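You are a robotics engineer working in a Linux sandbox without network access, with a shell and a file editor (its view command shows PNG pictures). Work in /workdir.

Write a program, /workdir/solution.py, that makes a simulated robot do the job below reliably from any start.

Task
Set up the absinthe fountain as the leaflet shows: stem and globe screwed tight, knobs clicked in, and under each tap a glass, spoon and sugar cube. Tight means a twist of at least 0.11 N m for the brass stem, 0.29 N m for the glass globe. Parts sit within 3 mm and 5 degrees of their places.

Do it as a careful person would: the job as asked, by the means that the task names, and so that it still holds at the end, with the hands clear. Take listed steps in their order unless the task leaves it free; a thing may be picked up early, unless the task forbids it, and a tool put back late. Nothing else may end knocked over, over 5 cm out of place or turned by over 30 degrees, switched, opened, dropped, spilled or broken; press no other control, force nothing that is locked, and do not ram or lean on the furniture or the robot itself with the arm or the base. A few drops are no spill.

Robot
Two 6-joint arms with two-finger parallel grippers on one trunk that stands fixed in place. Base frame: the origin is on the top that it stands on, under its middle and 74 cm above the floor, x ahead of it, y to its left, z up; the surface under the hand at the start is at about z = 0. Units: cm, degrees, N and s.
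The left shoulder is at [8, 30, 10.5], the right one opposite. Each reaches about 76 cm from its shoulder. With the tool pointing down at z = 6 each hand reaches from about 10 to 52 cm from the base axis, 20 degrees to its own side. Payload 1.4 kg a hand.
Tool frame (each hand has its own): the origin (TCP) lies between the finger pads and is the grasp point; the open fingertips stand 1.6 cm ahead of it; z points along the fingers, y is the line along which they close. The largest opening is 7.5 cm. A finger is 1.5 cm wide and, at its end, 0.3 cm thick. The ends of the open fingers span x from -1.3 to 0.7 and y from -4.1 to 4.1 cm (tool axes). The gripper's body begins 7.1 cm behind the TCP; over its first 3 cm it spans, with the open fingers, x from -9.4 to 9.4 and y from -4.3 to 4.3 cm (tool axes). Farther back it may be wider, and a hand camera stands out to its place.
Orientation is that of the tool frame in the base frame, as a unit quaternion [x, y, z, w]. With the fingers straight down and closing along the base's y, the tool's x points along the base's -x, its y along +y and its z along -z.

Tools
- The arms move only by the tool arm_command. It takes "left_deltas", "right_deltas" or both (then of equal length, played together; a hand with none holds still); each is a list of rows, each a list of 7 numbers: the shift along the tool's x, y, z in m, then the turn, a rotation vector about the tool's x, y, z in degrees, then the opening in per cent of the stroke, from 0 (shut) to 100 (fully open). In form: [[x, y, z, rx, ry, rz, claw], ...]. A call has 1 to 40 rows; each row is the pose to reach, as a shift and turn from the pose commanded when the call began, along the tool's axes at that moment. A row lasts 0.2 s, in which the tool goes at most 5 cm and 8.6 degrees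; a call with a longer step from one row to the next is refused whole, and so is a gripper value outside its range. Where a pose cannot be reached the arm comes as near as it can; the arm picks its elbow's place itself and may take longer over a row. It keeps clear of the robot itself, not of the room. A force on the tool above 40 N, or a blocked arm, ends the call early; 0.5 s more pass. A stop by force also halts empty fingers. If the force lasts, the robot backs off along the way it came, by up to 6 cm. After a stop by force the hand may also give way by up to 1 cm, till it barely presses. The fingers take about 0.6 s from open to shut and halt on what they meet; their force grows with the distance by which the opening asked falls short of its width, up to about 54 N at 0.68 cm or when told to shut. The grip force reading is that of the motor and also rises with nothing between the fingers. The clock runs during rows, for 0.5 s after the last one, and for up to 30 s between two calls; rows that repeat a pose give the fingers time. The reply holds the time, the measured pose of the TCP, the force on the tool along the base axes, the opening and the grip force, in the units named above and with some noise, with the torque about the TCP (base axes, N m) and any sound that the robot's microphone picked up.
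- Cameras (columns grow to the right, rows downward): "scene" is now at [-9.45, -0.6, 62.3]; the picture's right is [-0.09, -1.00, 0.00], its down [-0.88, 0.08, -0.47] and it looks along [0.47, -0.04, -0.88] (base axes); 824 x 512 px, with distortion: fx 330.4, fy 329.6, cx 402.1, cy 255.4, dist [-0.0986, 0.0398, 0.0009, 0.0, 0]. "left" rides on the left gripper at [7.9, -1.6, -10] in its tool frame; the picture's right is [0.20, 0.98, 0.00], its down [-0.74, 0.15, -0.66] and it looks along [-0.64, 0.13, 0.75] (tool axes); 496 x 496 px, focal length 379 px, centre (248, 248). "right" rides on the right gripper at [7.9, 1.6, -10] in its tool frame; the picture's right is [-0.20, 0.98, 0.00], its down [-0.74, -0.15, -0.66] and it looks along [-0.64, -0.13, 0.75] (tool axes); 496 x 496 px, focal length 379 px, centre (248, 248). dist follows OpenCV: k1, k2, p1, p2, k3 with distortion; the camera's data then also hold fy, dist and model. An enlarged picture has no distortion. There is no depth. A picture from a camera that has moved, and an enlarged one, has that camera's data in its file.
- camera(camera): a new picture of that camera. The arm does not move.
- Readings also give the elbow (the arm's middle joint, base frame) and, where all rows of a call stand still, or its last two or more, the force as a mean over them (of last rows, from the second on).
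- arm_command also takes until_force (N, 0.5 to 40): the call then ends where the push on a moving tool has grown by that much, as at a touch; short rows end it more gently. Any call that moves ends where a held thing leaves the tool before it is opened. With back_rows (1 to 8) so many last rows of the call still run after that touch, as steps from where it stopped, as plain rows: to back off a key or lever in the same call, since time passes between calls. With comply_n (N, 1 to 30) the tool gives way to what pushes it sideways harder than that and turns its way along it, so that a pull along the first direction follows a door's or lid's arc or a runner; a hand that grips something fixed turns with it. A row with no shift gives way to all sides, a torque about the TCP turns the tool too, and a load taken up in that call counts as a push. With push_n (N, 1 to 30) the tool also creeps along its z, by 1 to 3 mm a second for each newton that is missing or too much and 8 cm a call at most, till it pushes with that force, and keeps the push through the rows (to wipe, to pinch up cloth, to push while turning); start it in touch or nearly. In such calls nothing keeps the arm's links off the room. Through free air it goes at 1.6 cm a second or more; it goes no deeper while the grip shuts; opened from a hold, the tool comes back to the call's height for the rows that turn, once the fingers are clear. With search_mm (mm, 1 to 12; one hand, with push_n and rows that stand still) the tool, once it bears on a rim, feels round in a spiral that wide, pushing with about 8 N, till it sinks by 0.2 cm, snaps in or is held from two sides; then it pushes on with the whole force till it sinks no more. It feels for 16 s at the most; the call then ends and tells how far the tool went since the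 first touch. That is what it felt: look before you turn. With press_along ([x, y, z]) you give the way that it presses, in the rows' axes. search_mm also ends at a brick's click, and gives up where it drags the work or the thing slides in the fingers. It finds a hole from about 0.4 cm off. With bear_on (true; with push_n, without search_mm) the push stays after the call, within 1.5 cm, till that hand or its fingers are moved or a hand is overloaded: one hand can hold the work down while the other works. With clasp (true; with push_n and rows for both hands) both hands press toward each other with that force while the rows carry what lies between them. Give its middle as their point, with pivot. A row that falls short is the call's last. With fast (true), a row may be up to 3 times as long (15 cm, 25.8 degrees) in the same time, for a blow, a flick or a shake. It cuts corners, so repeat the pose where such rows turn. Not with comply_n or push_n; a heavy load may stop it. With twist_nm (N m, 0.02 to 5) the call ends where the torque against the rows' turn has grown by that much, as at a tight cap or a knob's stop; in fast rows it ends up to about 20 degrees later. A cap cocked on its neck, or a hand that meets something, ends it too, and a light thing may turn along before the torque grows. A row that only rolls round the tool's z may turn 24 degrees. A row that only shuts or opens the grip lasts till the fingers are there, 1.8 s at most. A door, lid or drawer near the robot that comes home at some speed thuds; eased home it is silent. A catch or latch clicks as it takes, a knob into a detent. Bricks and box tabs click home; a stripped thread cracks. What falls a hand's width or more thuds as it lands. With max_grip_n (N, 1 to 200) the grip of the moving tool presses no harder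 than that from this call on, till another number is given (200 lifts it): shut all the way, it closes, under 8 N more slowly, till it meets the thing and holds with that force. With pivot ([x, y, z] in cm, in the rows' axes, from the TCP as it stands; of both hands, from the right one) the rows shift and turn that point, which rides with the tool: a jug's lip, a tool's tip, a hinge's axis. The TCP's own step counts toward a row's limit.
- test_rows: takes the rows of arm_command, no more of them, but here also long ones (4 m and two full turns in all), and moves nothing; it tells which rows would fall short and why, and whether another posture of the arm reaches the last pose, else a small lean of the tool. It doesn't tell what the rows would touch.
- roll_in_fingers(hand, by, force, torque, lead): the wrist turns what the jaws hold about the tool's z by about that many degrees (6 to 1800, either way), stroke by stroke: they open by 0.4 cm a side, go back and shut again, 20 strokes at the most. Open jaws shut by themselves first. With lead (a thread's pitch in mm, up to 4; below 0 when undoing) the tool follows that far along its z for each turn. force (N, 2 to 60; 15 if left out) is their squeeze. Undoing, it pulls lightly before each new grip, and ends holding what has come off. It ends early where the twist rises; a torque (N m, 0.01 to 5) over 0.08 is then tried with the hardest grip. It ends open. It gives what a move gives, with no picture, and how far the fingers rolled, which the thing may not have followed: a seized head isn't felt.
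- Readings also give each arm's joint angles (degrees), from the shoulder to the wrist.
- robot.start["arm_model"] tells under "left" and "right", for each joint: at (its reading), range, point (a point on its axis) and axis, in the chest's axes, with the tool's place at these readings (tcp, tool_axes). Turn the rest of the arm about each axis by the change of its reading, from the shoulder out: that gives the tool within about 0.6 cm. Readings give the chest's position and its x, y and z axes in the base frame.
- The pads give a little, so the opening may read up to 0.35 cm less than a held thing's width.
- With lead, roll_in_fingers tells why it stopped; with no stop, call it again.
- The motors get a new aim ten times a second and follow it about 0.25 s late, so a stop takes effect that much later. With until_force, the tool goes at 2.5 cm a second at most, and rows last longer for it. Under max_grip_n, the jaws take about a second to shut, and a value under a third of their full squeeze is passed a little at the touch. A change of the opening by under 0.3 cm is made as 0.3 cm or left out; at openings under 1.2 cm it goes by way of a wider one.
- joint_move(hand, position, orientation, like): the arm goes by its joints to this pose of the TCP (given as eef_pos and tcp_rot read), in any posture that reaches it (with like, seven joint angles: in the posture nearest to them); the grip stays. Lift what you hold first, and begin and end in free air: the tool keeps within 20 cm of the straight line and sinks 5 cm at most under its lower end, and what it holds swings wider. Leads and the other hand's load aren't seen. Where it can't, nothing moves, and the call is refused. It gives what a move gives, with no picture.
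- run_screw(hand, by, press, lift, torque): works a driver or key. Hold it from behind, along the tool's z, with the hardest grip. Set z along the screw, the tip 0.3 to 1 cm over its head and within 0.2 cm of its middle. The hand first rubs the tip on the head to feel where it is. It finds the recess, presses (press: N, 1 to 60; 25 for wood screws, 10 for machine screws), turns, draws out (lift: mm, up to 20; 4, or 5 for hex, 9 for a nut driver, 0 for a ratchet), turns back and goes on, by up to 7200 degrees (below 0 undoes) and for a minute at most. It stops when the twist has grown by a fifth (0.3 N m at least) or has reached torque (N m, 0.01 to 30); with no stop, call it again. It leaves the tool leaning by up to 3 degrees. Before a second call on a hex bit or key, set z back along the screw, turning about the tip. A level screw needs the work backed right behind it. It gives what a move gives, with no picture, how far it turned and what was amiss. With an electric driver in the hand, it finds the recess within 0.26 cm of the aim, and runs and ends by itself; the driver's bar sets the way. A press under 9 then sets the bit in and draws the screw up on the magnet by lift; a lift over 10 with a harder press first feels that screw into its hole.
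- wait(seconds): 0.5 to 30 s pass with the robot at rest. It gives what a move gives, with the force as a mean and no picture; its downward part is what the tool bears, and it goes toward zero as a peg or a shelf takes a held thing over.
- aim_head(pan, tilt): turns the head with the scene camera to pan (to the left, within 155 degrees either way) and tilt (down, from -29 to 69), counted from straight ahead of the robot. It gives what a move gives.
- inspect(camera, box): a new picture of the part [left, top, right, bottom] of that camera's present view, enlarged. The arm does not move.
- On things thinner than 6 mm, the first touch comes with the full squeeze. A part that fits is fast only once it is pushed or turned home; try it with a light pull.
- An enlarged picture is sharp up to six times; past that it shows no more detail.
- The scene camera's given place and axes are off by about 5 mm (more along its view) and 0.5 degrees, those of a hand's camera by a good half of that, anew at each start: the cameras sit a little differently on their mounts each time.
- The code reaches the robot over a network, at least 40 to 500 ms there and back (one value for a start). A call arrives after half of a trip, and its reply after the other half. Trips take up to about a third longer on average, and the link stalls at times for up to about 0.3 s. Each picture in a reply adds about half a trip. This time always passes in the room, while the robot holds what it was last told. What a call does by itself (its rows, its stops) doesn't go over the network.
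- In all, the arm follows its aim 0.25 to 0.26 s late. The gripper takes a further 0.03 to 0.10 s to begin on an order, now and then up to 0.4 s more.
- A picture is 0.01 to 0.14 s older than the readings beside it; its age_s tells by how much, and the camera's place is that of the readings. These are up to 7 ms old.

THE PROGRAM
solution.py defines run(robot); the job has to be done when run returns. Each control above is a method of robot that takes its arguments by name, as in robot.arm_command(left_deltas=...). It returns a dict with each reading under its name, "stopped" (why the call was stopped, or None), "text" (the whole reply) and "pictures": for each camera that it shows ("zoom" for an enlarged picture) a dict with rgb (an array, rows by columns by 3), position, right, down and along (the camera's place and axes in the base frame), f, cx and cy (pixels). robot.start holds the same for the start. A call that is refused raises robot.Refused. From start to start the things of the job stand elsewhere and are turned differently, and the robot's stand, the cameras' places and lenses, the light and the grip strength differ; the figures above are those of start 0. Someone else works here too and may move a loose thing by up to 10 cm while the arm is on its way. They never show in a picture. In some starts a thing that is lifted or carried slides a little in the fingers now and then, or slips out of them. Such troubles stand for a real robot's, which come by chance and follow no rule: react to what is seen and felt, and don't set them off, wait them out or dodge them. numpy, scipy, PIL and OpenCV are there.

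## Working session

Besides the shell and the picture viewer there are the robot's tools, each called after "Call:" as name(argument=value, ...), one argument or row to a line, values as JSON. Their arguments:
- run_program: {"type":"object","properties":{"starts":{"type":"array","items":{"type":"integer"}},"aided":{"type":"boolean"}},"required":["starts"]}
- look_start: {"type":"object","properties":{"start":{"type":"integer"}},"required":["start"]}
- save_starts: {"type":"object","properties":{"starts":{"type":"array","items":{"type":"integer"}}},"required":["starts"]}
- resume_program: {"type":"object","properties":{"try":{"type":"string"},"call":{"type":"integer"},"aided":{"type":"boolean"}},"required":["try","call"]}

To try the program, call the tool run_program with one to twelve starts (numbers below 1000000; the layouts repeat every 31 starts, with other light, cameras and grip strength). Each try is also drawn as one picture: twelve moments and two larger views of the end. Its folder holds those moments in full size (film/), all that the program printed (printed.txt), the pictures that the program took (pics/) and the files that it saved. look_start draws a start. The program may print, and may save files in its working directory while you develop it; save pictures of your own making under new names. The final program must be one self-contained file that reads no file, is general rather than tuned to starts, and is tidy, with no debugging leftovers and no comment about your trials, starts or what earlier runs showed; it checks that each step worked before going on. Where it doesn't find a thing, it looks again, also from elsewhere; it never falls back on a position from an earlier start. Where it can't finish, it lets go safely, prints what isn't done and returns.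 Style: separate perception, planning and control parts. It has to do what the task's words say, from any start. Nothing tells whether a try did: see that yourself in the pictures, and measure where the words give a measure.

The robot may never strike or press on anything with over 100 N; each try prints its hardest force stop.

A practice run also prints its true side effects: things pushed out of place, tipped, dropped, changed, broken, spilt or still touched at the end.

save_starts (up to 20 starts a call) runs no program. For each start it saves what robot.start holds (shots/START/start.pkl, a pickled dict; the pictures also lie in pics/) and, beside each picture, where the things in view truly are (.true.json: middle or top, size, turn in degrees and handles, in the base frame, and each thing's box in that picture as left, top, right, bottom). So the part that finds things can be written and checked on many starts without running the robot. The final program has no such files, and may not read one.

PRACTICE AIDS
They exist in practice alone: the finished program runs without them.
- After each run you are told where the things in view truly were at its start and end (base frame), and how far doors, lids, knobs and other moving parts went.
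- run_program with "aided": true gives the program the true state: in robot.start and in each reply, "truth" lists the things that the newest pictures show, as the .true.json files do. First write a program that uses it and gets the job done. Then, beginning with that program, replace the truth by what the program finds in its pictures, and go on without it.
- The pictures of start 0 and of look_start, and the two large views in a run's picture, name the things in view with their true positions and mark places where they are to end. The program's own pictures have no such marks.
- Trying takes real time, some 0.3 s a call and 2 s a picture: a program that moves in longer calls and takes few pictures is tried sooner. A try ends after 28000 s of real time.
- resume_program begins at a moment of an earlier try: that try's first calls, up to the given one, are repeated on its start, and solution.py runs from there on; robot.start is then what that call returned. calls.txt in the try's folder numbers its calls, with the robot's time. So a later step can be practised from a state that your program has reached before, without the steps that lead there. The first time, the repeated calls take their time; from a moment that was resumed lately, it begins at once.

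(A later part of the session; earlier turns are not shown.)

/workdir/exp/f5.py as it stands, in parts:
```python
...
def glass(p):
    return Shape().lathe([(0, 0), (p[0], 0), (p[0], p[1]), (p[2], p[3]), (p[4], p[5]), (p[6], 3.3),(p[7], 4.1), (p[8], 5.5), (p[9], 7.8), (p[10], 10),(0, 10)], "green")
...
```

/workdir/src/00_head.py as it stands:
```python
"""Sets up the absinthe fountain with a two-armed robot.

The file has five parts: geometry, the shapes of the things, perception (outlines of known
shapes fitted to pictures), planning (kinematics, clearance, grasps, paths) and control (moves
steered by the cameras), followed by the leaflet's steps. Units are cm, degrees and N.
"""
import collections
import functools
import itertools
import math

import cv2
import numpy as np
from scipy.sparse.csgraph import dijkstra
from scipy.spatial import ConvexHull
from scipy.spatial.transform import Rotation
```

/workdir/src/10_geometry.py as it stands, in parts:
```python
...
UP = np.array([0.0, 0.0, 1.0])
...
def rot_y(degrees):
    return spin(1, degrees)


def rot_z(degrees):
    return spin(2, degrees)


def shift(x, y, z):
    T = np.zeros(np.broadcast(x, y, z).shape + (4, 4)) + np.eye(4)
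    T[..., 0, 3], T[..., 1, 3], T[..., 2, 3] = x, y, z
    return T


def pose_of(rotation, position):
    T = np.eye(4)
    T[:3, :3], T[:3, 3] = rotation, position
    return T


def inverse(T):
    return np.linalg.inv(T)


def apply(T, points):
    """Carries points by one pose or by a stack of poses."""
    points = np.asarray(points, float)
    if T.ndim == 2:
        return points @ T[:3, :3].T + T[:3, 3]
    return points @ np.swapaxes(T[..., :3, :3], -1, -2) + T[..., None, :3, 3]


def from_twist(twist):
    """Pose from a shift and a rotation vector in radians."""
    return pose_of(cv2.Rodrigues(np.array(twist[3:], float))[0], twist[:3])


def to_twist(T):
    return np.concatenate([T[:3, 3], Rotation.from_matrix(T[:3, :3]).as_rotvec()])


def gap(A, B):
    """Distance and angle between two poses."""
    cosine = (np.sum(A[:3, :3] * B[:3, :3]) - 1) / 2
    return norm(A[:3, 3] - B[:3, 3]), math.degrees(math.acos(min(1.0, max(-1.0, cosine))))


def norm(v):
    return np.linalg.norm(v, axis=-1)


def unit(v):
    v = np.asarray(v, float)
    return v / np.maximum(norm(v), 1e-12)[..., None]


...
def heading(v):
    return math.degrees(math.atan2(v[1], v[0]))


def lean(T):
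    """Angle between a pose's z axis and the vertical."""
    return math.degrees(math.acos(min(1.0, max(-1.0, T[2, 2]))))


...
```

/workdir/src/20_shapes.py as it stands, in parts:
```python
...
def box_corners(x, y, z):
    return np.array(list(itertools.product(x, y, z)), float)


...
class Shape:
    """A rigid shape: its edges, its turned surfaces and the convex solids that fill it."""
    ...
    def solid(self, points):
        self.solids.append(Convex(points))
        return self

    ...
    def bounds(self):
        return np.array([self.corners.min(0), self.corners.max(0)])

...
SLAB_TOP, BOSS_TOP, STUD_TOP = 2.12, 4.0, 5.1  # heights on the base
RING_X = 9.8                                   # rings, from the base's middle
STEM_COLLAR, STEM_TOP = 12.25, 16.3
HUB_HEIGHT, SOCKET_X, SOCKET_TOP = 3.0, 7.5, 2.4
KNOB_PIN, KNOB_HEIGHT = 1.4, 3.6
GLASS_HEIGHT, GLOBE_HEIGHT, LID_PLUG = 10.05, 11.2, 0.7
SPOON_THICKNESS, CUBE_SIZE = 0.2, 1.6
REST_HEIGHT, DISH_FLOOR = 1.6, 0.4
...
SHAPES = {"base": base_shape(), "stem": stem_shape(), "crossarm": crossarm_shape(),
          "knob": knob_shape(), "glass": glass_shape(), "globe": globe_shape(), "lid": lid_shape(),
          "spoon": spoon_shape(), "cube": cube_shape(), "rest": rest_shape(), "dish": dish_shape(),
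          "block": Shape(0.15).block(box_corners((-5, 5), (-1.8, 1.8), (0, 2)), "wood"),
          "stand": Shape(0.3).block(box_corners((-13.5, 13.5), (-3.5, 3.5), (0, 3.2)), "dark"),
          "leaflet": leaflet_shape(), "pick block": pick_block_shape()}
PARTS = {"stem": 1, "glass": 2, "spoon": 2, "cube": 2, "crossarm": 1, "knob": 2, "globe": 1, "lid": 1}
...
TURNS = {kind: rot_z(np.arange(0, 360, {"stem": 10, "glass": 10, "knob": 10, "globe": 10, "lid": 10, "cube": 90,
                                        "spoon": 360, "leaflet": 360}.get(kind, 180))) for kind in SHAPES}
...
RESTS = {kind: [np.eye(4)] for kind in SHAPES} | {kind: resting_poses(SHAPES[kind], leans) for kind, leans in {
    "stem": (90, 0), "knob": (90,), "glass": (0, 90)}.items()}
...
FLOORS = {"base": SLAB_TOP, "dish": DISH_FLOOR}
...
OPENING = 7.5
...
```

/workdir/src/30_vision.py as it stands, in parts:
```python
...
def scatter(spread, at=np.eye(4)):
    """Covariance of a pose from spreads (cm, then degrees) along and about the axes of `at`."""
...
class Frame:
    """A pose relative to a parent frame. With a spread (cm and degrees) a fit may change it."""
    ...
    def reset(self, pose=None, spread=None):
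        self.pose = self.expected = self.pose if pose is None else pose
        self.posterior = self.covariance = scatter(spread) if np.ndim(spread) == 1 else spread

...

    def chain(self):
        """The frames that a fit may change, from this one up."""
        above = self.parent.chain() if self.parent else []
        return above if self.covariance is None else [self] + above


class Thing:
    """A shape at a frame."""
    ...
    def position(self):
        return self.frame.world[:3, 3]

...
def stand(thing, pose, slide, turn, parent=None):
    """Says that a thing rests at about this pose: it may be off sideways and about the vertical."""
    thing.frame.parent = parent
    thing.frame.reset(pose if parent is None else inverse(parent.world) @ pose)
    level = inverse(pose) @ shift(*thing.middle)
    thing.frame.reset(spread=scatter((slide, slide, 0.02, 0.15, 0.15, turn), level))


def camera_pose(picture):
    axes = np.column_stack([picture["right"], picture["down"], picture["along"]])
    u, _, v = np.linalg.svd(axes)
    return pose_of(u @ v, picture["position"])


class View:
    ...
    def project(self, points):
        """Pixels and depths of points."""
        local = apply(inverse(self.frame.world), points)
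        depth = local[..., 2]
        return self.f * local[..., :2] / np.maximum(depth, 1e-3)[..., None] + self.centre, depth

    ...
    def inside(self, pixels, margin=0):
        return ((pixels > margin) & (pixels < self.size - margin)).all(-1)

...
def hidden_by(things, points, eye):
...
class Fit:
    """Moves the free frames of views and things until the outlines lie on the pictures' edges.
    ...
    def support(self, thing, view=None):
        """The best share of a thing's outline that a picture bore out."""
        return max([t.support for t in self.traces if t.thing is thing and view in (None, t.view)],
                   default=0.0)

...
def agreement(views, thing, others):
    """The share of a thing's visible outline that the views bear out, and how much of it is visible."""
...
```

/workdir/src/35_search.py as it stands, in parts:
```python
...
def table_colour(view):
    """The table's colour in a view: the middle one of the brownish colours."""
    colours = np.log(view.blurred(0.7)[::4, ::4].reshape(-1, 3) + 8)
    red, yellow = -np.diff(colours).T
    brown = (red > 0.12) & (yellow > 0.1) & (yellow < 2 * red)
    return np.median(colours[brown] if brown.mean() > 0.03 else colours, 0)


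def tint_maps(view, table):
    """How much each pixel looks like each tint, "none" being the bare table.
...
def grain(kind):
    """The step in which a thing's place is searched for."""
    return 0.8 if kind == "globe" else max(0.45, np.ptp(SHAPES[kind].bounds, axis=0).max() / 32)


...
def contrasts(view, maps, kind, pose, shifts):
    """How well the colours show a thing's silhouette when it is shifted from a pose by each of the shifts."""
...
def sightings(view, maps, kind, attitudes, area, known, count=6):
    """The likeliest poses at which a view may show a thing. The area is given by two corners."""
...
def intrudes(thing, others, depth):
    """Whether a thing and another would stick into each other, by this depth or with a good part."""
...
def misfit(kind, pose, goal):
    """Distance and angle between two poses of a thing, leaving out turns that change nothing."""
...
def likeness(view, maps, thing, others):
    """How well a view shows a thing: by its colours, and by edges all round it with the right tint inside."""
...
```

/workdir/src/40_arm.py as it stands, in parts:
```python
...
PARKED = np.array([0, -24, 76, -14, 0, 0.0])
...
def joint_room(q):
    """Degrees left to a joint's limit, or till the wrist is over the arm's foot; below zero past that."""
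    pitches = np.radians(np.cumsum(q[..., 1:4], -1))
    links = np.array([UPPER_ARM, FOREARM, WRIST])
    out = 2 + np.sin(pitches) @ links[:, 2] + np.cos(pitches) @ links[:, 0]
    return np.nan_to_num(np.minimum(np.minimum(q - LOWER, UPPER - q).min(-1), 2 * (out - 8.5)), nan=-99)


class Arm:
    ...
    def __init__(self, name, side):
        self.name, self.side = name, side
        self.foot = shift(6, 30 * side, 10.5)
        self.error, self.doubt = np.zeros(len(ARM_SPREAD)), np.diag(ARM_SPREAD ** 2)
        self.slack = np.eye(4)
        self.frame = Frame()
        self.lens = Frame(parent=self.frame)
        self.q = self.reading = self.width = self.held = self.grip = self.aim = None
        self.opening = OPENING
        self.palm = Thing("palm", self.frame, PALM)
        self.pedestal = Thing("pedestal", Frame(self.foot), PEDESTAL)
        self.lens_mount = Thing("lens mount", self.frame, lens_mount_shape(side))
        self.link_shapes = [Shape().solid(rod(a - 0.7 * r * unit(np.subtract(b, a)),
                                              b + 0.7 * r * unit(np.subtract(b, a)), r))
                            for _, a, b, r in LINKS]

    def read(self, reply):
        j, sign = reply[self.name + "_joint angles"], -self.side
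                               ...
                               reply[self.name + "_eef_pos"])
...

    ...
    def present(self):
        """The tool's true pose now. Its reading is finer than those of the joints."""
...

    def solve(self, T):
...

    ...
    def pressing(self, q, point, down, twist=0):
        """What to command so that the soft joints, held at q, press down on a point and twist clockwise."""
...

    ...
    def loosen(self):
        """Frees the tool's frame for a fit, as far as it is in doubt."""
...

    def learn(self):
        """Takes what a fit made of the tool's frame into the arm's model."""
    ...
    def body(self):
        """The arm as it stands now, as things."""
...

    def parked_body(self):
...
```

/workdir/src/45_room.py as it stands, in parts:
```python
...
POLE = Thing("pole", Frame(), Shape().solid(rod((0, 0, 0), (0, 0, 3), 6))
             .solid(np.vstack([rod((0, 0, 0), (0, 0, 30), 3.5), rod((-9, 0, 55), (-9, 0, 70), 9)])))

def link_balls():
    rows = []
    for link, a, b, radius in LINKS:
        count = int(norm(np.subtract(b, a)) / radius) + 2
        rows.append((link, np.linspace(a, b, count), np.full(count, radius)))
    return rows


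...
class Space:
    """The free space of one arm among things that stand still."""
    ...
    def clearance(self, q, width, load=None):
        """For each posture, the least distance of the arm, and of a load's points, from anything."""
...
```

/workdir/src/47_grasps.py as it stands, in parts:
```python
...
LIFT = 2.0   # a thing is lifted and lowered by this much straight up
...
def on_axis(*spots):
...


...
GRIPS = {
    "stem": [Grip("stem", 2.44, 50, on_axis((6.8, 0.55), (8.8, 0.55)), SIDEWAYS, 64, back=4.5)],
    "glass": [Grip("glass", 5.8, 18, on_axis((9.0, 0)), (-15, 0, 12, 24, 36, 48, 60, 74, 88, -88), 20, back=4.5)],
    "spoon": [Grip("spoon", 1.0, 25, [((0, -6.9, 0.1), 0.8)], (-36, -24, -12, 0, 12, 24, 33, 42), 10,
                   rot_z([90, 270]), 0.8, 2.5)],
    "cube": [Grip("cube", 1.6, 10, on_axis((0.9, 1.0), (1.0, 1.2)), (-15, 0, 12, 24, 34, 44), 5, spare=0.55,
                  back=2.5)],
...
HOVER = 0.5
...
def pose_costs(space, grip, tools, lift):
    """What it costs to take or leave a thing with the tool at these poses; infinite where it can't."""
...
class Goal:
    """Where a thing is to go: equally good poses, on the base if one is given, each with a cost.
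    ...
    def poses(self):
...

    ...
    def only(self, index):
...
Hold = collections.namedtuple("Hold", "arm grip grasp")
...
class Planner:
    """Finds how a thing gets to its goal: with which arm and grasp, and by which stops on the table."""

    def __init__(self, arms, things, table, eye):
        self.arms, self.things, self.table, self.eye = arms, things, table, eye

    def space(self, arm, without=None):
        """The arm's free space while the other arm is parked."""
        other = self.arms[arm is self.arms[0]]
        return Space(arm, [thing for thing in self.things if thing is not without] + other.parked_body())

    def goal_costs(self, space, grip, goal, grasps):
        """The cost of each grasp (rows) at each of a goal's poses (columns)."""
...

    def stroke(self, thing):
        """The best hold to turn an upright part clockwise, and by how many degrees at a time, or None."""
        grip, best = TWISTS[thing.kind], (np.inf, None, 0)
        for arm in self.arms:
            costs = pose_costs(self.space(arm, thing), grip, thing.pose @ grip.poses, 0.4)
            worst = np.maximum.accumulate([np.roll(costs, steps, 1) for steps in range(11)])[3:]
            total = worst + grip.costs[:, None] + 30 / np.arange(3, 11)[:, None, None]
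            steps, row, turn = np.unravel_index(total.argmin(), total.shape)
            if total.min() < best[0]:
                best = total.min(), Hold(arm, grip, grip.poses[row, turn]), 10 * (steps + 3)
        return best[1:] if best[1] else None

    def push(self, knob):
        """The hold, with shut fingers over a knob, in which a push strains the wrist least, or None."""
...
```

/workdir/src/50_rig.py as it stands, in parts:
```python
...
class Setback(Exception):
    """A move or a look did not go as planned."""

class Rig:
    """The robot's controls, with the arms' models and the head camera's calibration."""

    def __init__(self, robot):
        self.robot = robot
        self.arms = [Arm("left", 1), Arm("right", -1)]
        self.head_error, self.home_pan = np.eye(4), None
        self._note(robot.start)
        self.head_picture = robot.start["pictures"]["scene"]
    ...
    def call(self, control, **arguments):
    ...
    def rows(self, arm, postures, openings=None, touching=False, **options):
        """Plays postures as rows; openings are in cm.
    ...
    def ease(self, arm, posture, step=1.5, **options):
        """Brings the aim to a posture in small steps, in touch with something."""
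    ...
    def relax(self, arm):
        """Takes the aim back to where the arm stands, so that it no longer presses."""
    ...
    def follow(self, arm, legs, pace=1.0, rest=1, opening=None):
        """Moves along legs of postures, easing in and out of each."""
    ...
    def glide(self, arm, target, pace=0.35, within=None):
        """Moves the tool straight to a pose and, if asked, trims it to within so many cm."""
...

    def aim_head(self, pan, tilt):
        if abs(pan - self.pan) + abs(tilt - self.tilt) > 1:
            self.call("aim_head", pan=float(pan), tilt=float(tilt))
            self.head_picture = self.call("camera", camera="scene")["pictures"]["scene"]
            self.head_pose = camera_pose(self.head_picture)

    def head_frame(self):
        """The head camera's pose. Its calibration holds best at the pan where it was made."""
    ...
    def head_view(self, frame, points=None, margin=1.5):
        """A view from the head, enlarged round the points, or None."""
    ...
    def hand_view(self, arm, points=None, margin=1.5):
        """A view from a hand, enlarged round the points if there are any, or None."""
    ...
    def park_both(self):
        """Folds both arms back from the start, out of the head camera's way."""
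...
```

View /workdir/runs/040_start6/pics/009_zoom.png

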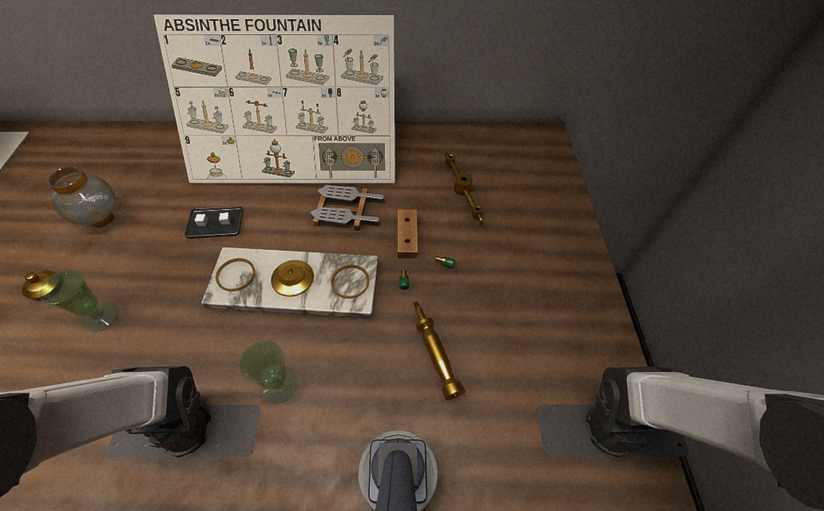

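```bash
cd /workdir && cp -r src data/src_ctx5 && python - <<'EOF'
import re
def sub(path,a,b,n=1):
    s=open(path).read(); assert s.count(a)>=1,(path,a); open(path,'w').write(s.replace(a,b) if n==0 else s.replace(a,b,n))
# ---------------- grasps / planner
g='src/47_grasps.py'
sub(g,'on_axis((0.9, 1.0), (1.0, 1.2))','on_axis((1.05, 1.1), (1.15, 1.25))')
sub(g,'''    def __init__(self, arms, things, table, eye):
        self.arms, self.things, self.table, self.eye = arms, things, table, eye

    def space(self, arm, without=None):
        """The arm's free space while the other arm is parked."""
        other = self.arms[arm is self.arms[0]]
        return Space(arm, [thing for thing in self.things if thing is not without] + other.parked_body())
''','''    def __init__(self, arms, things, eye):
        self.arms, self.things, self.eye = arms, things, eye
        self.table, self.fences = np.zeros((0, 2)), [UNSEEN]

    def mark_out(self):
        """Takes the table to lie between the things, and keeps the arms from going far beyond them."""
        spots = np.vstack([thing.corners()[:, :2] for thing in self.things if thing.kind in PARTS | FLOORS])
        sides = ConvexHull(spots).equations
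        grid = np.array(list(itertools.product(np.arange(14, 52, 4.0), np.arange(*REACH[:, 1], 4.0))))
        self.table = grid[(grid @ sides[:, :2].T + sides[:, 2]).max(1) < 1]
        right, left = min(spots[:, 1].min() - 30, -62), max(spots[:, 1].max() + 30, 62)
        self.fences = [fence((REACH[1, 0], 200), (-200, 200)), fence((-200, -28), (-200, 200)),
                       fence((-200, 200), (-200, right)), fence((-200, 200), (left, 200))]

    def imagine(self, gone, added):
        """A planner for the table as it will be without some things and with others."""
        planner = copy.copy(self)
        planner.things = [thing for thing in self.things if thing not in gone] + added
        return planner

    def space(self, arm, without=None, other_parked=True):
        """The arm's free space. What rides on a thing is left out with it."""
        other = self.arms[arm is self.arms[0]]
        things = [thing for thing in self.things if not (without and thing.frame.rides_on(without.frame))]
        return Space(arm, things + self.fences + (other.parked_body() if other_parked else other.body()))

    def viewpoints(self, arm, point):
        """Postures in which a hand's camera looks down at a point from near by, the handiest first."""
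        random, count = np.random.default_rng(0), 4000
        tools = (rot_z(random.uniform(-180, 180, count)) @ rot_y(random.uniform(115, 185, count))
                 @ rot_z(random.normal(0, 12, count)))
        sight = tools[:, :3, :3] @ arm.mount[:3, :3] @ unit([0, -0.33, 1])
        reach = random.uniform(24, 55, count)
        tools[:, :3, 3] = point - reach[:, None] * sight - tools[:, :3, :3] @ arm.mount[:3, 3]
        q = arm.solve(tools)
        good = (self.space(arm).clearance(q, OPENING) > 3.4) & (joint_room(q) > 6) & (sight[:, 2] < -0.3)
        return q[good][np.argsort(reach[good] + 20 * sight[good, 2])[:60]]
''')
sub(g,'''    def stroke(self, thing):''','''    def hold(self, thing, grip):
        """The handiest hold on a thing that is to stay about where it is, and its cost."""
        best = np.inf, None
        for arm in self.arms:
            costs = pose_costs(self.space(arm, thing), grip, thing.pose @ grip.poses, 0.7) + grip.costs[:, None]
            if costs.min() < best[0]:
                best = costs.min(), Hold(arm, grip, grip.poses.reshape(-1, 4, 4)[costs.argmin()])
        return best

    def staging(self, thing, goal):
        """Poses on the table from which a thing gets to its goal in one go."""
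        stops = self.stops(thing, goal)[0][:300]
        others = self.imagine([thing], [])
        handy = (pose for pose in stops if others.route(Thing(thing.kind, Frame(pose)), goal, False))
        return np.array(list(itertools.islice(handy, 20)))

    def stroke(self, thing):''')
sub(g,"and by how many degrees at a time, or None.","or None, and by how many degrees at a time.")
sub(g,"return best[1:] if best[1] else None","return best[1:]")
sub('src/00_head.py','import functools','import copy\nimport functools')
sub('src/30_vision.py','''    def chain(self):''','''    def rides_on(self, frame):
        return self is frame or (self.parent is not None and self.parent.rides_on(frame))

    def chain(self):''')
sub('src/45_room.py','''

def link_balls():''','''

def fence(x, y, height=200):
    return Thing("fence", Frame(), Shape().solid(box_corners(x, y, (-10, height))))


REACH = np.array([(-3, -105), (71, 105)])        # two corners of the area in which the arms work
UNSEEN = fence((14, 200), (-200, 200), 11)       # where parts may stand that are not found yet


def link_balls():''')
# ---------------- rig
r='src/50_rig.py'
sub(r,'''class Rig:''','''class Lost(Setback):
    """A thing is not where it was thought to be."""

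    def __init__(self, thing):
        super().__init__(f"the {thing.kind} is not where it was")
        self.thing = thing


HEAD_TILT = 55


def pan_to(point):
    return float(np.clip(heading(point - [-3, 0, 0]), -75, 75))


class Rig:''')
sub(r,'''    def aim_head(self, pan, tilt):
        if abs(pan - self.pan) + abs(tilt - self.tilt) > 1:
            self.call("aim_head", pan=float(pan), tilt=float(tilt))
            self.head_picture = self.call("camera", camera="scene")["pictures"]["scene"]
            self.head_pose = camera_pose(self.head_picture)
''','''    def aim_head(self, pan):
        if abs(pan - self.pan) + abs(HEAD_TILT - self.tilt) > 1:
            self.call("aim_head", pan=float(pan), tilt=HEAD_TILT)
            self.head_picture = self.call("camera", camera="scene")["pictures"]["scene"]
            self.head_pose = camera_pose(self.head_picture)

    def face(self, point):
        """Turns the head so that it sees a point, if possible as it stood when it was calibrated."""
        pan = pan_to(point)
        if abs(pan - self.home_pan) < 40:
            self.aim_head(self.home_pan)
        elif abs(pan - self.pan) > 25:
            self.aim_head(pan)
''')
EOF
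cat > src/48_places.py <<'EOF'


# ------------------------------------------------------------------------------------------------
# Planning: the leaflet's places, and which part goes to which
# ------------------------------------------------------------------------------------------------

RIM = SLAB_TOP + GLASS_HEIGHT
HUB_SEAT = BOSS_TOP + STEM_COLLAR
GLOBE_SEAT = HUB_SEAT + HUB_HEIGHT

# How a part in its place may be off: along and about its own axes.
ON_PIN, ON_LEVEL = (0.02, 0.02, 0.25, 0.15, 0.15, 0.01), (0.25, 0.25, 0.02, 0.2, 0.2, 4)
FREEDOM = {"stem": ON_PIN, "glass": ON_LEVEL, "spoon": ON_LEVEL, "cube": ON_LEVEL, "knob": ON_PIN, "globe": ON_PIN,
           "crossarm": (0.02, 0.02, 0.2, 0.3, 0.3, 3), "lid": (0.15, 0.15, 0.15, 3, 3, 0.01)}


class Place:
    """A part's pose in the base's frame, the place that it rests on, and the thing that is in it.

    The part is lowered from `lift` above its goal, which lies `proud` above the pose.
    """

    def __init__(self, kind, x, z, lift, under=None, proud=0.0):
        self.kind, self.pose, self.lift, self.under, self.proud = kind, shift(x, 0, z), lift, under, proud
        self.thing, self.done = None, False

    def carrier(self, base):
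        """The thing that the part is measured from, and its pose in that thing's frame."""
        if self.kind in ("knob", "lid") and self.under.thing:
            return self.under.thing, inverse(self.under.pose) @ self.pose
        return base, self.pose

    def goal(self, base):
        """The lid may come in aslant, since a hand hardly reaches down from so high."""
        carrier, pose = self.carrier(base)
        leans = np.array([0, 6, 12] if self.kind == "lid" else [0])[:, None]
        raised = pose @ shift(0, 0, self.proud + SHAPES[self.kind].bounds[1, 0] * np.sin(np.radians(leans)))
        turns = TURNS[self.kind]
        return Goal(raised @ turns @ rot_y(-leans), carrier, self.lift, np.repeat(0.4 * leans, len(turns)))

    def seat(self, thing, base, height=0.0):
        """Says that a thing is in this place, or so much above it."""
        carrier, pose = self.carrier(base)
        self.thing, thing.frame.parent = thing, carrier.frame
        thing.frame.reset(shift(0, 0, height) @ pose, FREEDOM[self.kind])

    def error(self, base):
        """How far the part is from its place, in cm and degrees."""
        carrier, pose = self.carrier(base)
        return misfit(self.kind, self.thing.pose, carrier.pose @ pose)

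    def is_right(self, base, leeway=1.0):
        """The knobs swing with the crossarm, so that has to be straighter than the rest."""
        distance, angle = self.error(base)
        return distance < 0.17 * leeway and angle < (1.0 if self.kind == "crossarm" else 3.0) * leeway


def leaflet_places():
    """The places in the order of the leaflet's steps."""
    stem = Place("stem", 0, BOSS_TOP, 2.3, proud=0.35)
    glasses = [Place("glass", x, SLAB_TOP, 2) for x in (-RING_X, RING_X)]
    spoons = [Place("spoon", glass.pose[0, 3], RIM, 1.5, glass) for glass in glasses]
    cubes = [Place("cube", spoon.pose[0, 3], RIM + SPOON_THICKNESS, 1.5, spoon) for spoon in spoons]
    crossarm = Place("crossarm", 0, HUB_SEAT, 5.3, stem)
    knobs = [Place("knob", x, HUB_SEAT + SOCKET_TOP - KNOB_PIN, 2.6, crossarm) for x in (-SOCKET_X, SOCKET_X)]
    globe = Place("globe", 0, GLOBE_SEAT, 2, crossarm, proud=0.3)
    lid = Place("lid", 0, GLOBE_SEAT + GLOBE_HEIGHT - LID_PLUG, 2, globe)
    return [stem, *glasses, *spoons, *cubes, crossarm, *knobs, globe, lid]


def rehearse(planner, base, moves, by_stops):
    """What it would cost to make these moves, each a thing and a place, in their order."""
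    cost = 0
    for thing, place in moves:
        route = planner.route(thing, place.goal(base), by_stops)
        if route is None:
            return np.inf
        cost += route.cost
        planner = planner.imagine([thing], [Thing(thing.kind, Frame(base.pose @ place.pose))])
    return cost


def choose(planner, base, things, places):
    """Which of some like things goes first, and to which of the free places.

    The spoons' handles may point to either side; that is settled before the first is laid.
    """
    flips = (0, 180) if len(places) == 2 and places[0].kind == "spoon" else (0,)
    best = np.inf, things[0], places[0], places[0].pose
    for by_stops in (False, True):
        for flip, ordered, filled in itertools.product(flips, *map(itertools.permutations, (things, places))):
            trials = [copy.copy(place) for place in filled]
            for trial in trials:
                trial.pose = trial.pose @ rot_z(flip)
            cost = rehearse(planner, base, zip(ordered, trials), by_stops) if len(things) * len(places) > 1 else 0
            best = min(best, (cost, ordered[0], filled[0], flip), key=lambda option: option[0])
        if np.isfinite(best[0]):
            for place in places:
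                place.pose = place.pose @ rot_z(best[3])
            break
    return best[1:3]


def hemmed_in(planner, base, places):
    """Yields the parts that the half-built fountain will put out of reach, each with a better spot."""
    for kind, group in itertools.groupby(places, lambda place: place.kind):
        group = list(group)
        earlier = places[:places.index(group[0])]
        future = planner.imagine([thing for thing in planner.things if thing.kind in {p.kind for p in earlier}],
                                 [Thing(place.kind, Frame(base.pose @ place.pose)) for place in earlier])
        goal = Goal([place.goal(base).poses for place in group], base=None, lift=group[0].lift)
        for thing in [thing for thing in planner.things if thing.kind == kind]:
            if earlier and kind != "spoon" and future.route(thing, goal) is None:
                spots = future.staging(thing, goal)
                if len(spots):
                    yield thing, Goal(spots[:, None] @ TURNS[kind])
EOF
cat > src/52_scout.py <<'EOF'


# ------------------------------------------------------------------------------------------------
# Control: looking for things
# ------------------------------------------------------------------------------------------------

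# Things that are only kept clear of, and how many of each there may be.
FURNITURE = {"leaflet": 2, "stand": 1, "pick block": 1, "dish": 1, "block": 1}

# What is looked for, in this order, and the least likeness that counts.
LEAST = {"leaflet": 0.48, "stand": 0.42, "pick block": 0.42, "dish": 0.48, "block": 0.42, "globe": 0.33,
         "glass": 0.42, "stem": 0.58, "crossarm": 0.48, "lid": 0.46, "spoon": 0.6, "cube": 0.62, "knob": 0.48}


def around(point, distance):
    return np.clip([point[:2] - distance, point[:2] + distance], *REACH)


class Sight:
    """A camera's whole view with its tints, and a way to enlarge parts of it."""

    def __init__(self, view, enlarge):
        self.view, self.enlarge, self.table = view, enlarge, table_colour(view)
        self.maps, self.enlarged = tint_maps(view, self.table), []

    def closer(self, thing):
        """An enlarged view of a thing, with its tints."""
        corners = thing.corners()
        for view, maps in self.enlarged:
            pixels = view.project(corners)[0]
            if view.inside(pixels, 12).all() and np.ptp(pixels, axis=0).max() > 30:
                return view, maps
        view = self.enlarge(corners) or self.view
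        self.enlarged = self.enlarged[-3:] + [(view, tint_maps(view, self.table))]
        return self.enlarged[-1]

    def examine(self, thing, known):
        """Fits a thing that may be here, and tells its likeness. Promising parts are enlarged."""
        least, score = LEAST[thing.kind], 0
        for close in (False, True):
            view, maps = self.closer(thing) if close else (self.view, self.maps)
            stand(thing, thing.pose, 1.5 * grain(thing.kind), 8)
            Fit([(view, thing)], known, 0.25)
            score = likeness(view, maps, thing, known)
            if thing.kind not in PARTS or contrasts(view, maps, thing.kind, thing.pose, np.zeros((1, 3))) < least - 0.1:
                break
        return 0 if intrudes(thing, known, 0.8) else score

    def find(self, kind, known, attitudes, area):
        """The likeliest thing of a kind that is not known yet, and its likeness."""
        best = 0, None
        for thing in sightings(self.view, self.maps, kind, attitudes, area, known + [POLE], 4):
            best = max(best, (self.examine(thing, known), thing), key=lambda item: item[0])
            if best[0] > LEAST[kind] + 0.2:
                break
        return best


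class Scout:
    """Keeps the list of the things on the table."""

    def __init__(self, rig):
        self.rig, self.things, self.scores = rig, [], {}
        self.base = Thing("base", Frame())

    def all(self, kind):
        return [thing for thing in self.things if thing.kind == kind]

    def missing(self):
        return [kind for kind in LEAST if len(self.all(kind)) < PARTS.get(kind, 0)]

    def head_sight(self, pan):
        rig = self.rig
        rig.aim_head(pan)
        frame = Frame(rig.head_frame().pose)
        return Sight(rig.head_view(frame), functools.partial(rig.head_view, frame))

    def hand_sight(self, arm):
        arm.lens.reset()
        return Sight(self.rig.hand_view(arm), functools.partial(self.rig.hand_view, arm))

    def gather(self, sight, kinds, area=REACH, any_way=False):
        """Adds what a sight shows of these kinds. A better match replaces a doubtful one."""
        for kind in kinds:
            count = (PARTS | FURNITURE)[kind]
            for _ in range(count):
                full = len(self.all(kind)) == count
                doubtful = [thing for thing in self.all(kind) if self.scores[thing] < LEAST[kind] + 0.15]
                rival = min(doubtful, key=self.scores.get, default=None) if full else None
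                if full and rival is None:
                    break
                known = [thing for thing in self.things if thing is not rival]
                score, thing = sight.find(kind, known, RESTS[kind][:None if any_way else 1],
                                          np.maximum(area, [45, -np.inf]) if kind == "leaflet" else area)
                if score < self.scores.get(rival, LEAST[kind]):
                    break
                self.things[:] = known + [thing]
                self.scores[thing] = score
        self.add_rest(sight)

    def add_rest(self, sight):
        """The spoons hide most of their rest, so it is fitted from where they lie."""
        spoons = self.all("spoon")
        if len(spoons) == 2 and not self.all("rest"):
            pose = pose_of(spoons[0].pose[:3, :3], (spoons[0].position + spoons[1].position) / 2)
            rest = Thing("rest", Frame())
            stand(rest, pose @ shift(0, -1, -REST_HEIGHT) @ rot_z(90), 0.4, 3)
            Fit([(sight.closer(rest)[0], rest)], self.things)
            self.things.append(rest)

    def find_base(self):
        """Finds the base, turns the head to it, and calibrates the head's camera by it."""
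        rig, base = self.rig, self.base
        for pan in (0, -50, 50) if rig.home_pan is None else (rig.home_pan, -50, 50):
            sight = self.head_sight(pan)
            for guess in sightings(sight.view, sight.maps, "base", RESTS["base"], REACH, [POLE], 3):
                turns = guess.pose @ TURNS["base"]
                stand(base, min(turns, key=lambda pose: gap(pose, base.pose)[1]), 2, 5)
                if rig.home_pan is None:
                    rig.aim_head(pan_to(base.position))
                frame = rig.head_frame()
                view = rig.head_view(frame, base.corners(), 4)
                if view and Fit([(view, base)], self.things).support(base) > 0.6:
                    if rig.home_pan is None:
                        rig.head_error, rig.home_pan = inverse(rig.head_pose) @ frame.pose, rig.pan
                        self.things.append(base)
                    return self.fix_base()
        raise Setback("the base was not found")

    def fix_base(self):
        stand(self.base, shift(*self.base.position[:2], 0) @ rot_z(heading(self.base.pose[:3, 0])), 0.01, 0.03)

    def survey(self, kinds, any_way=False):
        """Looks toward the base and to both sides of it."""
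        for side in (0, -45, 45):
            self.gather(self.head_sight(pan_to(self.base.position + [0, side, 0])), kinds, any_way=any_way)

    def blind_spots(self, near):
        """Spots of the table to show to a hand's camera: those near a point or hidden from the head first."""
        grid = np.stack(np.meshgrid((16, 32, 48), np.arange(-75, 76, 18) + self.base.position[1], 0), -1).reshape(-1, 3)
        grid = grid[np.abs(grid[:, 1]) < REACH[1, 1] - 10]
        blockers = self.things + [thing for arm in self.rig.arms for thing in arm.parked_body()]
        hidden = np.mean([hidden_by(blockers, grid + [x, y, 1], self.rig.head_pose[:3, 3])
                          for x, y in itertools.product((-6, 0, 6), repeat=2)], 0)
        return grid[np.argsort(norm(grid - near) - 60 * hidden)]
EOF
cat > src/55_hands.py <<'EOF'


# ------------------------------------------------------------------------------------------------
# Control: looking, taking, carrying and letting go
# ------------------------------------------------------------------------------------------------

def slip(pose, slide, turn):
    """Covariance of a pose in the tool frame for a thing that may have slid and turned between the pads."""
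    return scatter((slide, slide / 3, slide, turn / 3, turn, turn / 3), inverse(pose))


class Hands:
    """Moves things about, steered by the cameras."""

    def __init__(self, rig, planner, base):
        self.rig, self.planner, self.things, self.base = rig, planner, planner.things, base
        self.calibrated = set()

    # Looking

    def views(self, arm, points, close=False):
        """New views of some points: the head's, enlarged round them, and the hand's."""
        rig = self.rig
        rig.face(points.mean(0))
        views = [rig.head_view(rig.head_frame(), points), rig.hand_view(arm)]
        return [view for view in views if view]

    def look(self, arm, wanted, views):
        """Fits the wanted things, and with them the hand's true pose, to the views."""
        arm.loosen()
        arm.lens.reset(spread=(0.02, 0.05))
        fit = Fit([(view, thing) for view in views for thing in wanted], self.things)
        arm.learn()
        arm.lens.reset(arm.lens.expected)
        for frame in fit.frames:
            if any(thing.frame.rides_on(frame) for thing in wanted) and frame is not arm.frame:
                frame.reset(spread=frame.posterior + 0.002 * frame.covariance)
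        return fit

    def calibrate(self, arm, landmark):
        """Finds the hand camera's place from the fingers, and the arm's errors from views of a landmark."""
        q = self.planner.viewpoints(arm, self.base.middle)
        if len(q) >= 20:
            landmark = self.base
        else:
            q = self.planner.viewpoints(arm, landmark.middle)
            stand(landmark, landmark.pose, 0.3, 3)
        visited, fingers = [], []
        for _ in range(5) if len(q) else ():
            apart = [norm(q - v) for v in visited] or [-norm(q - q.mean(0))]
            visited.append(q[np.min(apart, 0).argmax()])
            self.travel(arm, visited[-1], opening=OPENING)
            arm.lens.reset(arm.lens.pose, (0.3, 0.25))
            view = self.rig.hand_view(arm)
            view.blockers = [arm.palm]
            if Fit([(view, arm.fingers())]).traces:
                fingers.append(to_twist(inverse(arm.mount) @ arm.lens.pose))
            arm.lens.reset(arm.mount @ from_twist(np.median(fingers or [np.zeros(6)], 0)))
            view.blockers += [arm.fingers()] + self.rig.other(arm).body()
            self.look(arm, [landmark], [view] if landmark is self.base else self.views(arm, landmark.corners()))
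        self.calibrated.add(arm)

    def look_in_hand(self, arm, guides=(), points=None):
        """Finds how the held thing sits in the fingers, among the things that guide it."""
        thing, frame = arm.held, arm.held.frame
        if arm.width < arm.grip.width / 2:
            raise Setback(f"the {thing.kind} has left the hand")
        views = self.views(arm, thing.corners() if points is None else points)
        frame.reset(spread=frame.covariance + slip(frame.pose, 0.03, 0.4))
        self.look(arm, [*guides, thing], views)
        if guides:
            self.confirm(self.base, views)
        best = agreement(views, thing, self.things)[0], frame.pose, frame.covariance
        for slide, turn in ((0.3, 5), (0.8, 15)):
            frame.reset(best[1], slip(best[1], slide, turn))
            Fit([(view, thing) for view in views], self.things)
            borne = agreement(views, thing, self.things)[0]
            if borne > best[0] + 0.07:
                best = borne, frame.pose, frame.posterior
            if best[0] > 0.65:
                break
        frame.reset(*best[1:])
        if best[0] < 0.4:
            raise Setback(f"the {thing.kind} is not seen in the hand")

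    def confirm(self, thing, views, least=0.4):
        """Makes sure that views which take in a thing show it where it is thought to be."""
        borne, seen = agreement(views, thing, self.things)
        if seen > 0.25 and borne < least:
            raise Lost(thing)

    # Moving

    def travel(self, arm, goal, level=False, opening=None, pace=1.0):
        """Goes to a posture by a clear way; `level` keeps the held thing upright where it can."""
        load = upright = None
        width = arm.width if arm.held else max(arm.width, opening or 0)
        if arm.held:
            load = apply(arm.held.frame.pose, arm.held.shape.skin)
            upright = arm.held.frame.pose[:3, 2] if level else None
        search = functools.partial(self.planner.space(arm, arm.held, False).path, arm.posture(), goal, width, load)
        legs = search(upright) or (search() if level else None)
        if legs is None:
            raise Setback(f"the {arm.name} arm has no clear way")
        self.rig.follow(arm, legs, pace, 3, opening)

    def park(self, arm):
        if norm(arm.q - PARKED) > 8:
            self.travel(arm, PARKED)

    def bring_out(self, arm, thing):
        """Makes an arm ready to work on a thing."""
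        self.park(self.rig.other(arm))
        if arm not in self.calibrated:
            self.calibrate(arm, thing)

    def rise(self, arm, height):
        """Lifts the hand straight up by this much, or as far as that leads into the clear."""
        q = arm.solve(shift(0, 0, np.arange(0, height + 0.1, 0.5)) @ arm.present())
        load = arm.held and apply(arm.held.frame.pose, arm.held.shape.skin)
        gaps = self.planner.space(arm, arm.held, False).clearance(q, arm.width, load)
        free = np.append(gaps >= min(gaps[0] - 0.3, 1), False).argmin()
        if free > 1 and joint_room(q[1]) > 0:
            self.rig.follow(arm, [q[:free]], 0.3)

    def reach(self, thing, hold, guides=()):
        """Brings the open fingers round a thing."""
        arm, grip, grasp = hold
        self.travel(arm, arm.solve(thing.pose @ grasp @ shift(0, 0, -grip.back)), opening=grip.opening)
        arm.grip = grip
        if thing.frame.parent is None:
            stand(thing, thing.pose, 0.4, 5)
        if self.look(arm, [*guides, thing], self.views(arm, thing.corners())).support(thing) < 0.55:
            raise Lost(thing)
        self.rig.glide(arm, thing.pose @ grasp @ shift(0, 0, -grip.back / 2))
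        arm.engaged = True
        self.rig.glide(arm, thing.pose @ grasp, 0.25, 0.1)

    def shut_on(self, thing, hold):
        arm, grip, _ = hold
        self.rig.grip(arm, 0, grip.force)
        if abs(arm.width - grip.width + 0.15) > 0.45:
            raise Setback(f"the fingers did not close on the {thing.kind}")

    def take(self, thing, hold, lift=LIFT + 0.4, guides=()):
        """Takes a thing and lifts it."""
        arm = hold.arm
        self.reach(thing, hold, guides)
        self.shut_on(thing, hold)
        arm.held = thing
        pose = inverse(arm.present()) @ thing.pose
        thing.frame.parent = arm.frame
        thing.frame.reset(pose, slip(pose, 0.15, 3))
        self.rig.glide(arm, shift(0, 0, lift) @ arm.present(), within=0.4)
        self.look_in_hand(arm)

    def carry(self, arm, goal):
        """Carries the held thing to above the handiest of a goal's poses, and returns that one."""
        thing = arm.held
        grasp = inverse(thing.frame.pose)
        costs = self.planner.goal_costs(self.planner.space(arm, thing), arm.grip, goal, grasp[None])[0]
        if np.isinf(costs).all():
            raise Setback(f"the {thing.kind} cannot be put in place as it is held")
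        goal = goal.only(costs.argmin())
        level = thing.kind == "glass" and lean(thing.pose) < 20
        self.travel(arm, arm.solve(shift(0, 0, goal.lift) @ goal.pose @ grasp), level, pace=0.7)
        return goal

    def line_up(self, arm, goal, height, guides, within=0.08):
        """Brings the held thing to this height straight above its goal, as the cameras show it."""
        thing = arm.held
        for attempt in range(8):
            points = np.vstack([thing.corners(), apply(goal.pose, thing.shape.corners)])
            self.look_in_hand(arm, guides, points)
            aim = shift(0, 0, height) @ goal.pose
            miss = norm((thing.position - aim[:3, 3]) * [1, 1, 0.3])
            if miss < within * (1 + attempt / 5) and gap(thing.pose, aim)[1] < 1.2 + attempt / 8:
                return
            self.rig.glide(arm, aim @ inverse(thing.frame.pose), 0.25, 0.06)
        raise Setback(f"the {thing.kind} could not be lined up")

    def lower(self, arm, goal, height):
        self.rig.glide(arm, shift(0, 0, height) @ goal.pose @ inverse(arm.held.frame.pose), 0.15, 0.08)

    def height_over(self, arm, goal):
        return arm.held.position[2] - goal.pose[2, 3]

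    def feel_in(self, arm, goal, rim, enough):
        """Lowers the held thing into a close fit, circling under a light push wherever it catches."""
        seat = goal.pose @ inverse(arm.held.frame.pose)
        self.rig.glide(arm, shift(0, 0, rim - 0.15) @ seat, 0.15)
        angles, radius, lead = np.linspace(0, 4 * np.pi, 17)[1:], 0.1, 0
        while radius < 0.6:
            before = self.height_over(arm, goal)
            if before < enough:
                return self.rig.relax(arm)
            radii = radius * np.minimum(np.minimum(angles, angles[-1] - angles) / 2, 1)
            heights = np.maximum(before - lead * angles / angles[-1], 0)
            postures = arm.solve(shift(radii * np.cos(angles), radii * np.sin(angles), heights) @ seat)
            self.rig.rows(arm, arm.pressing(postures, arm.held.position, 2), touching=True)
            sunk = before - self.height_over(arm, goal)
            radius, lead = (0.06, min(2 * sunk, 0.6)) if sunk > 0.07 else (radius + 0.12, 0)
            if sunk > 0.07 and before - sunk < rim - 0.25:
                seat = shift(0, 0, sunk - before) @ arm.present()
        raise Setback(f"the {arm.held.kind} did not go in")

    def let_go(self, arm, pose=None):
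        """Opens the fingers and draws the hand back. What it held is taken to rest at `pose`."""
        if arm.held:
            stand(arm.held, arm.held.pose if pose is None else pose, 0.25, 4)
        opening = min(OPENING, max(arm.grip.opening, arm.width + 0.8 * (arm.opening == 0)))
        self.rig.rows(arm, [self.rig.aim(arm)] * 3, np.linspace(arm.width, opening, 4)[1:])
        arm.held = None
        self.rig.glide(arm, arm.present() @ shift(0, 0, -arm.grip.back - 0.3), 0.3)
        arm.engaged = False

    def set_down(self, arm, goal, guides=(), height=0.03):
        """Lowers the held thing onto its goal and lets go."""
        self.line_up(arm, goal, 0.7, guides, 0.08 if guides else 0.4)
        self.lower(arm, goal, height)
        self.let_go(arm, goal.pose)

    def bring(self, thing, goal):
        """Carries a thing to above its goal, setting it down and taking it anew where that is needed."""
        for _ in range(12):
            arm = next((arm for arm in self.rig.arms if arm.held is thing), None)
            route = self.planner.route(thing, goal, held=arm and Hold(arm, arm.grip, inverse(thing.frame.pose)))
            if route is None:
                break
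            if arm:
                where = self.carry(arm, route.first_stop)
                if route.first_stop is goal:
                    return arm, where
                self.set_down(arm, where)
            else:
                ready = route.hold.arm in self.calibrated
                self.bring_out(route.hold.arm, thing)
                if ready:
                    self.take(thing, route.hold)
        raise Setback(f"no way was found to bring the {thing.kind} to its place")

    def hold_on(self, things):
        """The handiest hold on one of some things that stay about where they are, its arm made ready."""
        options = [(*self.planner.hold(thing, GRIPS[thing.kind][0]), thing) for thing in things]
        _, hold, thing = min(options, key=lambda option: option[0])
        if hold is None:
            raise Setback(f"the {thing.kind} cannot be reached")
        self.bring_out(hold.arm, thing)
        return thing, hold

    def swing(self, crossarm, knobs, guides):
        """Takes the crossarm by a knob and swings it in line with the base."""
        knob, hold = self.hold_on(knobs)
        arm, base = hold.arm, self.base
        crossarm.frame.reset(spread=FREEDOM["crossarm"])
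        self.reach(knob, hold, guides)
        self.rig.grip(arm, 0, 15)
        for _ in range(5):
            crossarm.frame.reset(spread=scatter((0.02, 0.02, 0.02, 0.1, 0.1, 1)))
            self.look(arm, guides, self.views(arm, crossarm.corners()))
            back = rot_z(-heading(crossarm.frame.pose[:3, 0]))
            if gap(back, np.eye(4))[1] < 0.4:
                break
            self.rig.glide(arm, base.pose @ back @ inverse(base.pose) @ arm.present(), 0.15, 0.05)
            crossarm.frame.reset(back @ crossarm.frame.pose, FREEDOM["crossarm"])
        self.let_go(arm)
        return arm

    def click(self, knob, guides):
        """Pushes a knob home with the shut fingertips, harder and harder till it snaps."""
        hold = self.planner.push(knob)
        if hold is None:
            raise Setback("the knob cannot be pushed")
        arm = hold.arm
        self.bring_out(arm, knob)
        self.reach(knob, hold, guides)
        touch = shift(0, 0, -HOVER) @ knob.pose @ hold.grasp
        self.rig.glide(arm, touch, 0.15)
        q, snapped = arm.solve(touch), False
        for force in range(8, 37, 4):
            if snapped := "snap" in self.rig.ease(arm, arm.pressing(q, knob.position, force))["text"]:
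                break
        self.rig.ease(arm, q)
        self.rig.glide(arm, shift(0, 0, 2 * HOVER) @ touch, 0.15)
        self.let_go(arm)
        return arm, snapped

    def screw(self, thing, torque, guides):
        """Turns a part down its thread stroke by stroke, till it holds against this torque."""
        hold, span = self.planner.stroke(thing)
        if hold is None:
            raise Setback(f"the {thing.kind} cannot be turned")
        rig, arm = self.rig, hold.arm
        self.bring_out(arm, thing)
        self.reach(thing, hold, guides)
        stroke = arm.solve(thing.pose @ rot_z(-np.linspace(0, span, span // 5 + 1)) @ hold.grasp)
        seated = False
        for _ in range(5 * 360 // span):
            self.shut_on(thing, hold)
            if not seated:
                seated = rig.rows(arm, list(stroke[1:]), touching=True, twist_nm=0.08)["stopped"]
            elif self.tighten(thing, hold, span, torque):
                self.let_go(arm)
                return arm
            else:
                seated = False
            back = stroke[norm(stroke - arm.posture()).argmin()::-1]
            rig.grip(arm, hold.grip.opening)
            rig.rows(arm, [*back, back[-1], back[-1]], touching=True)
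        raise Setback(f"the {thing.kind} did not come tight")

    def tighten(self, thing, hold, span, torque):
        """Twists a gripped part harder and harder, without pushing it aside, till the wrist reads this torque."""
        arm, _, grasp = hold
        axis, readings = apply(thing.pose, grasp[2, 3] * UP), [0]
        for twist in np.arange(0.3, 3.5, 0.1):
            angle = -heading((inverse(thing.pose) @ arm.present() @ inverse(grasp))[:3, 0])
            q = arm.solve(thing.pose @ rot_z(-angle) @ grasp)
            if angle > span or min(readings[-2:]) >= torque:
                break
            readings.append(self.rig.ease(arm, arm.pressing(q, axis, 5, twist))[arm.name + "_torque"][2])
        self.rig.ease(arm, arm.pressing(q, axis, 0, 0.2))
        return min(readings[-2:]) >= torque
EOF
cat > src/60_job.py <<'EOF'


# ------------------------------------------------------------------------------------------------
# The job
# ------------------------------------------------------------------------------------------------

TIGHT = {"stem": 0.3, "globe": 0.5}   # wrist readings in N m; these leave room for the joints' friction
PATIENCE = 8                          # setbacks at one place before giving up


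class Job:
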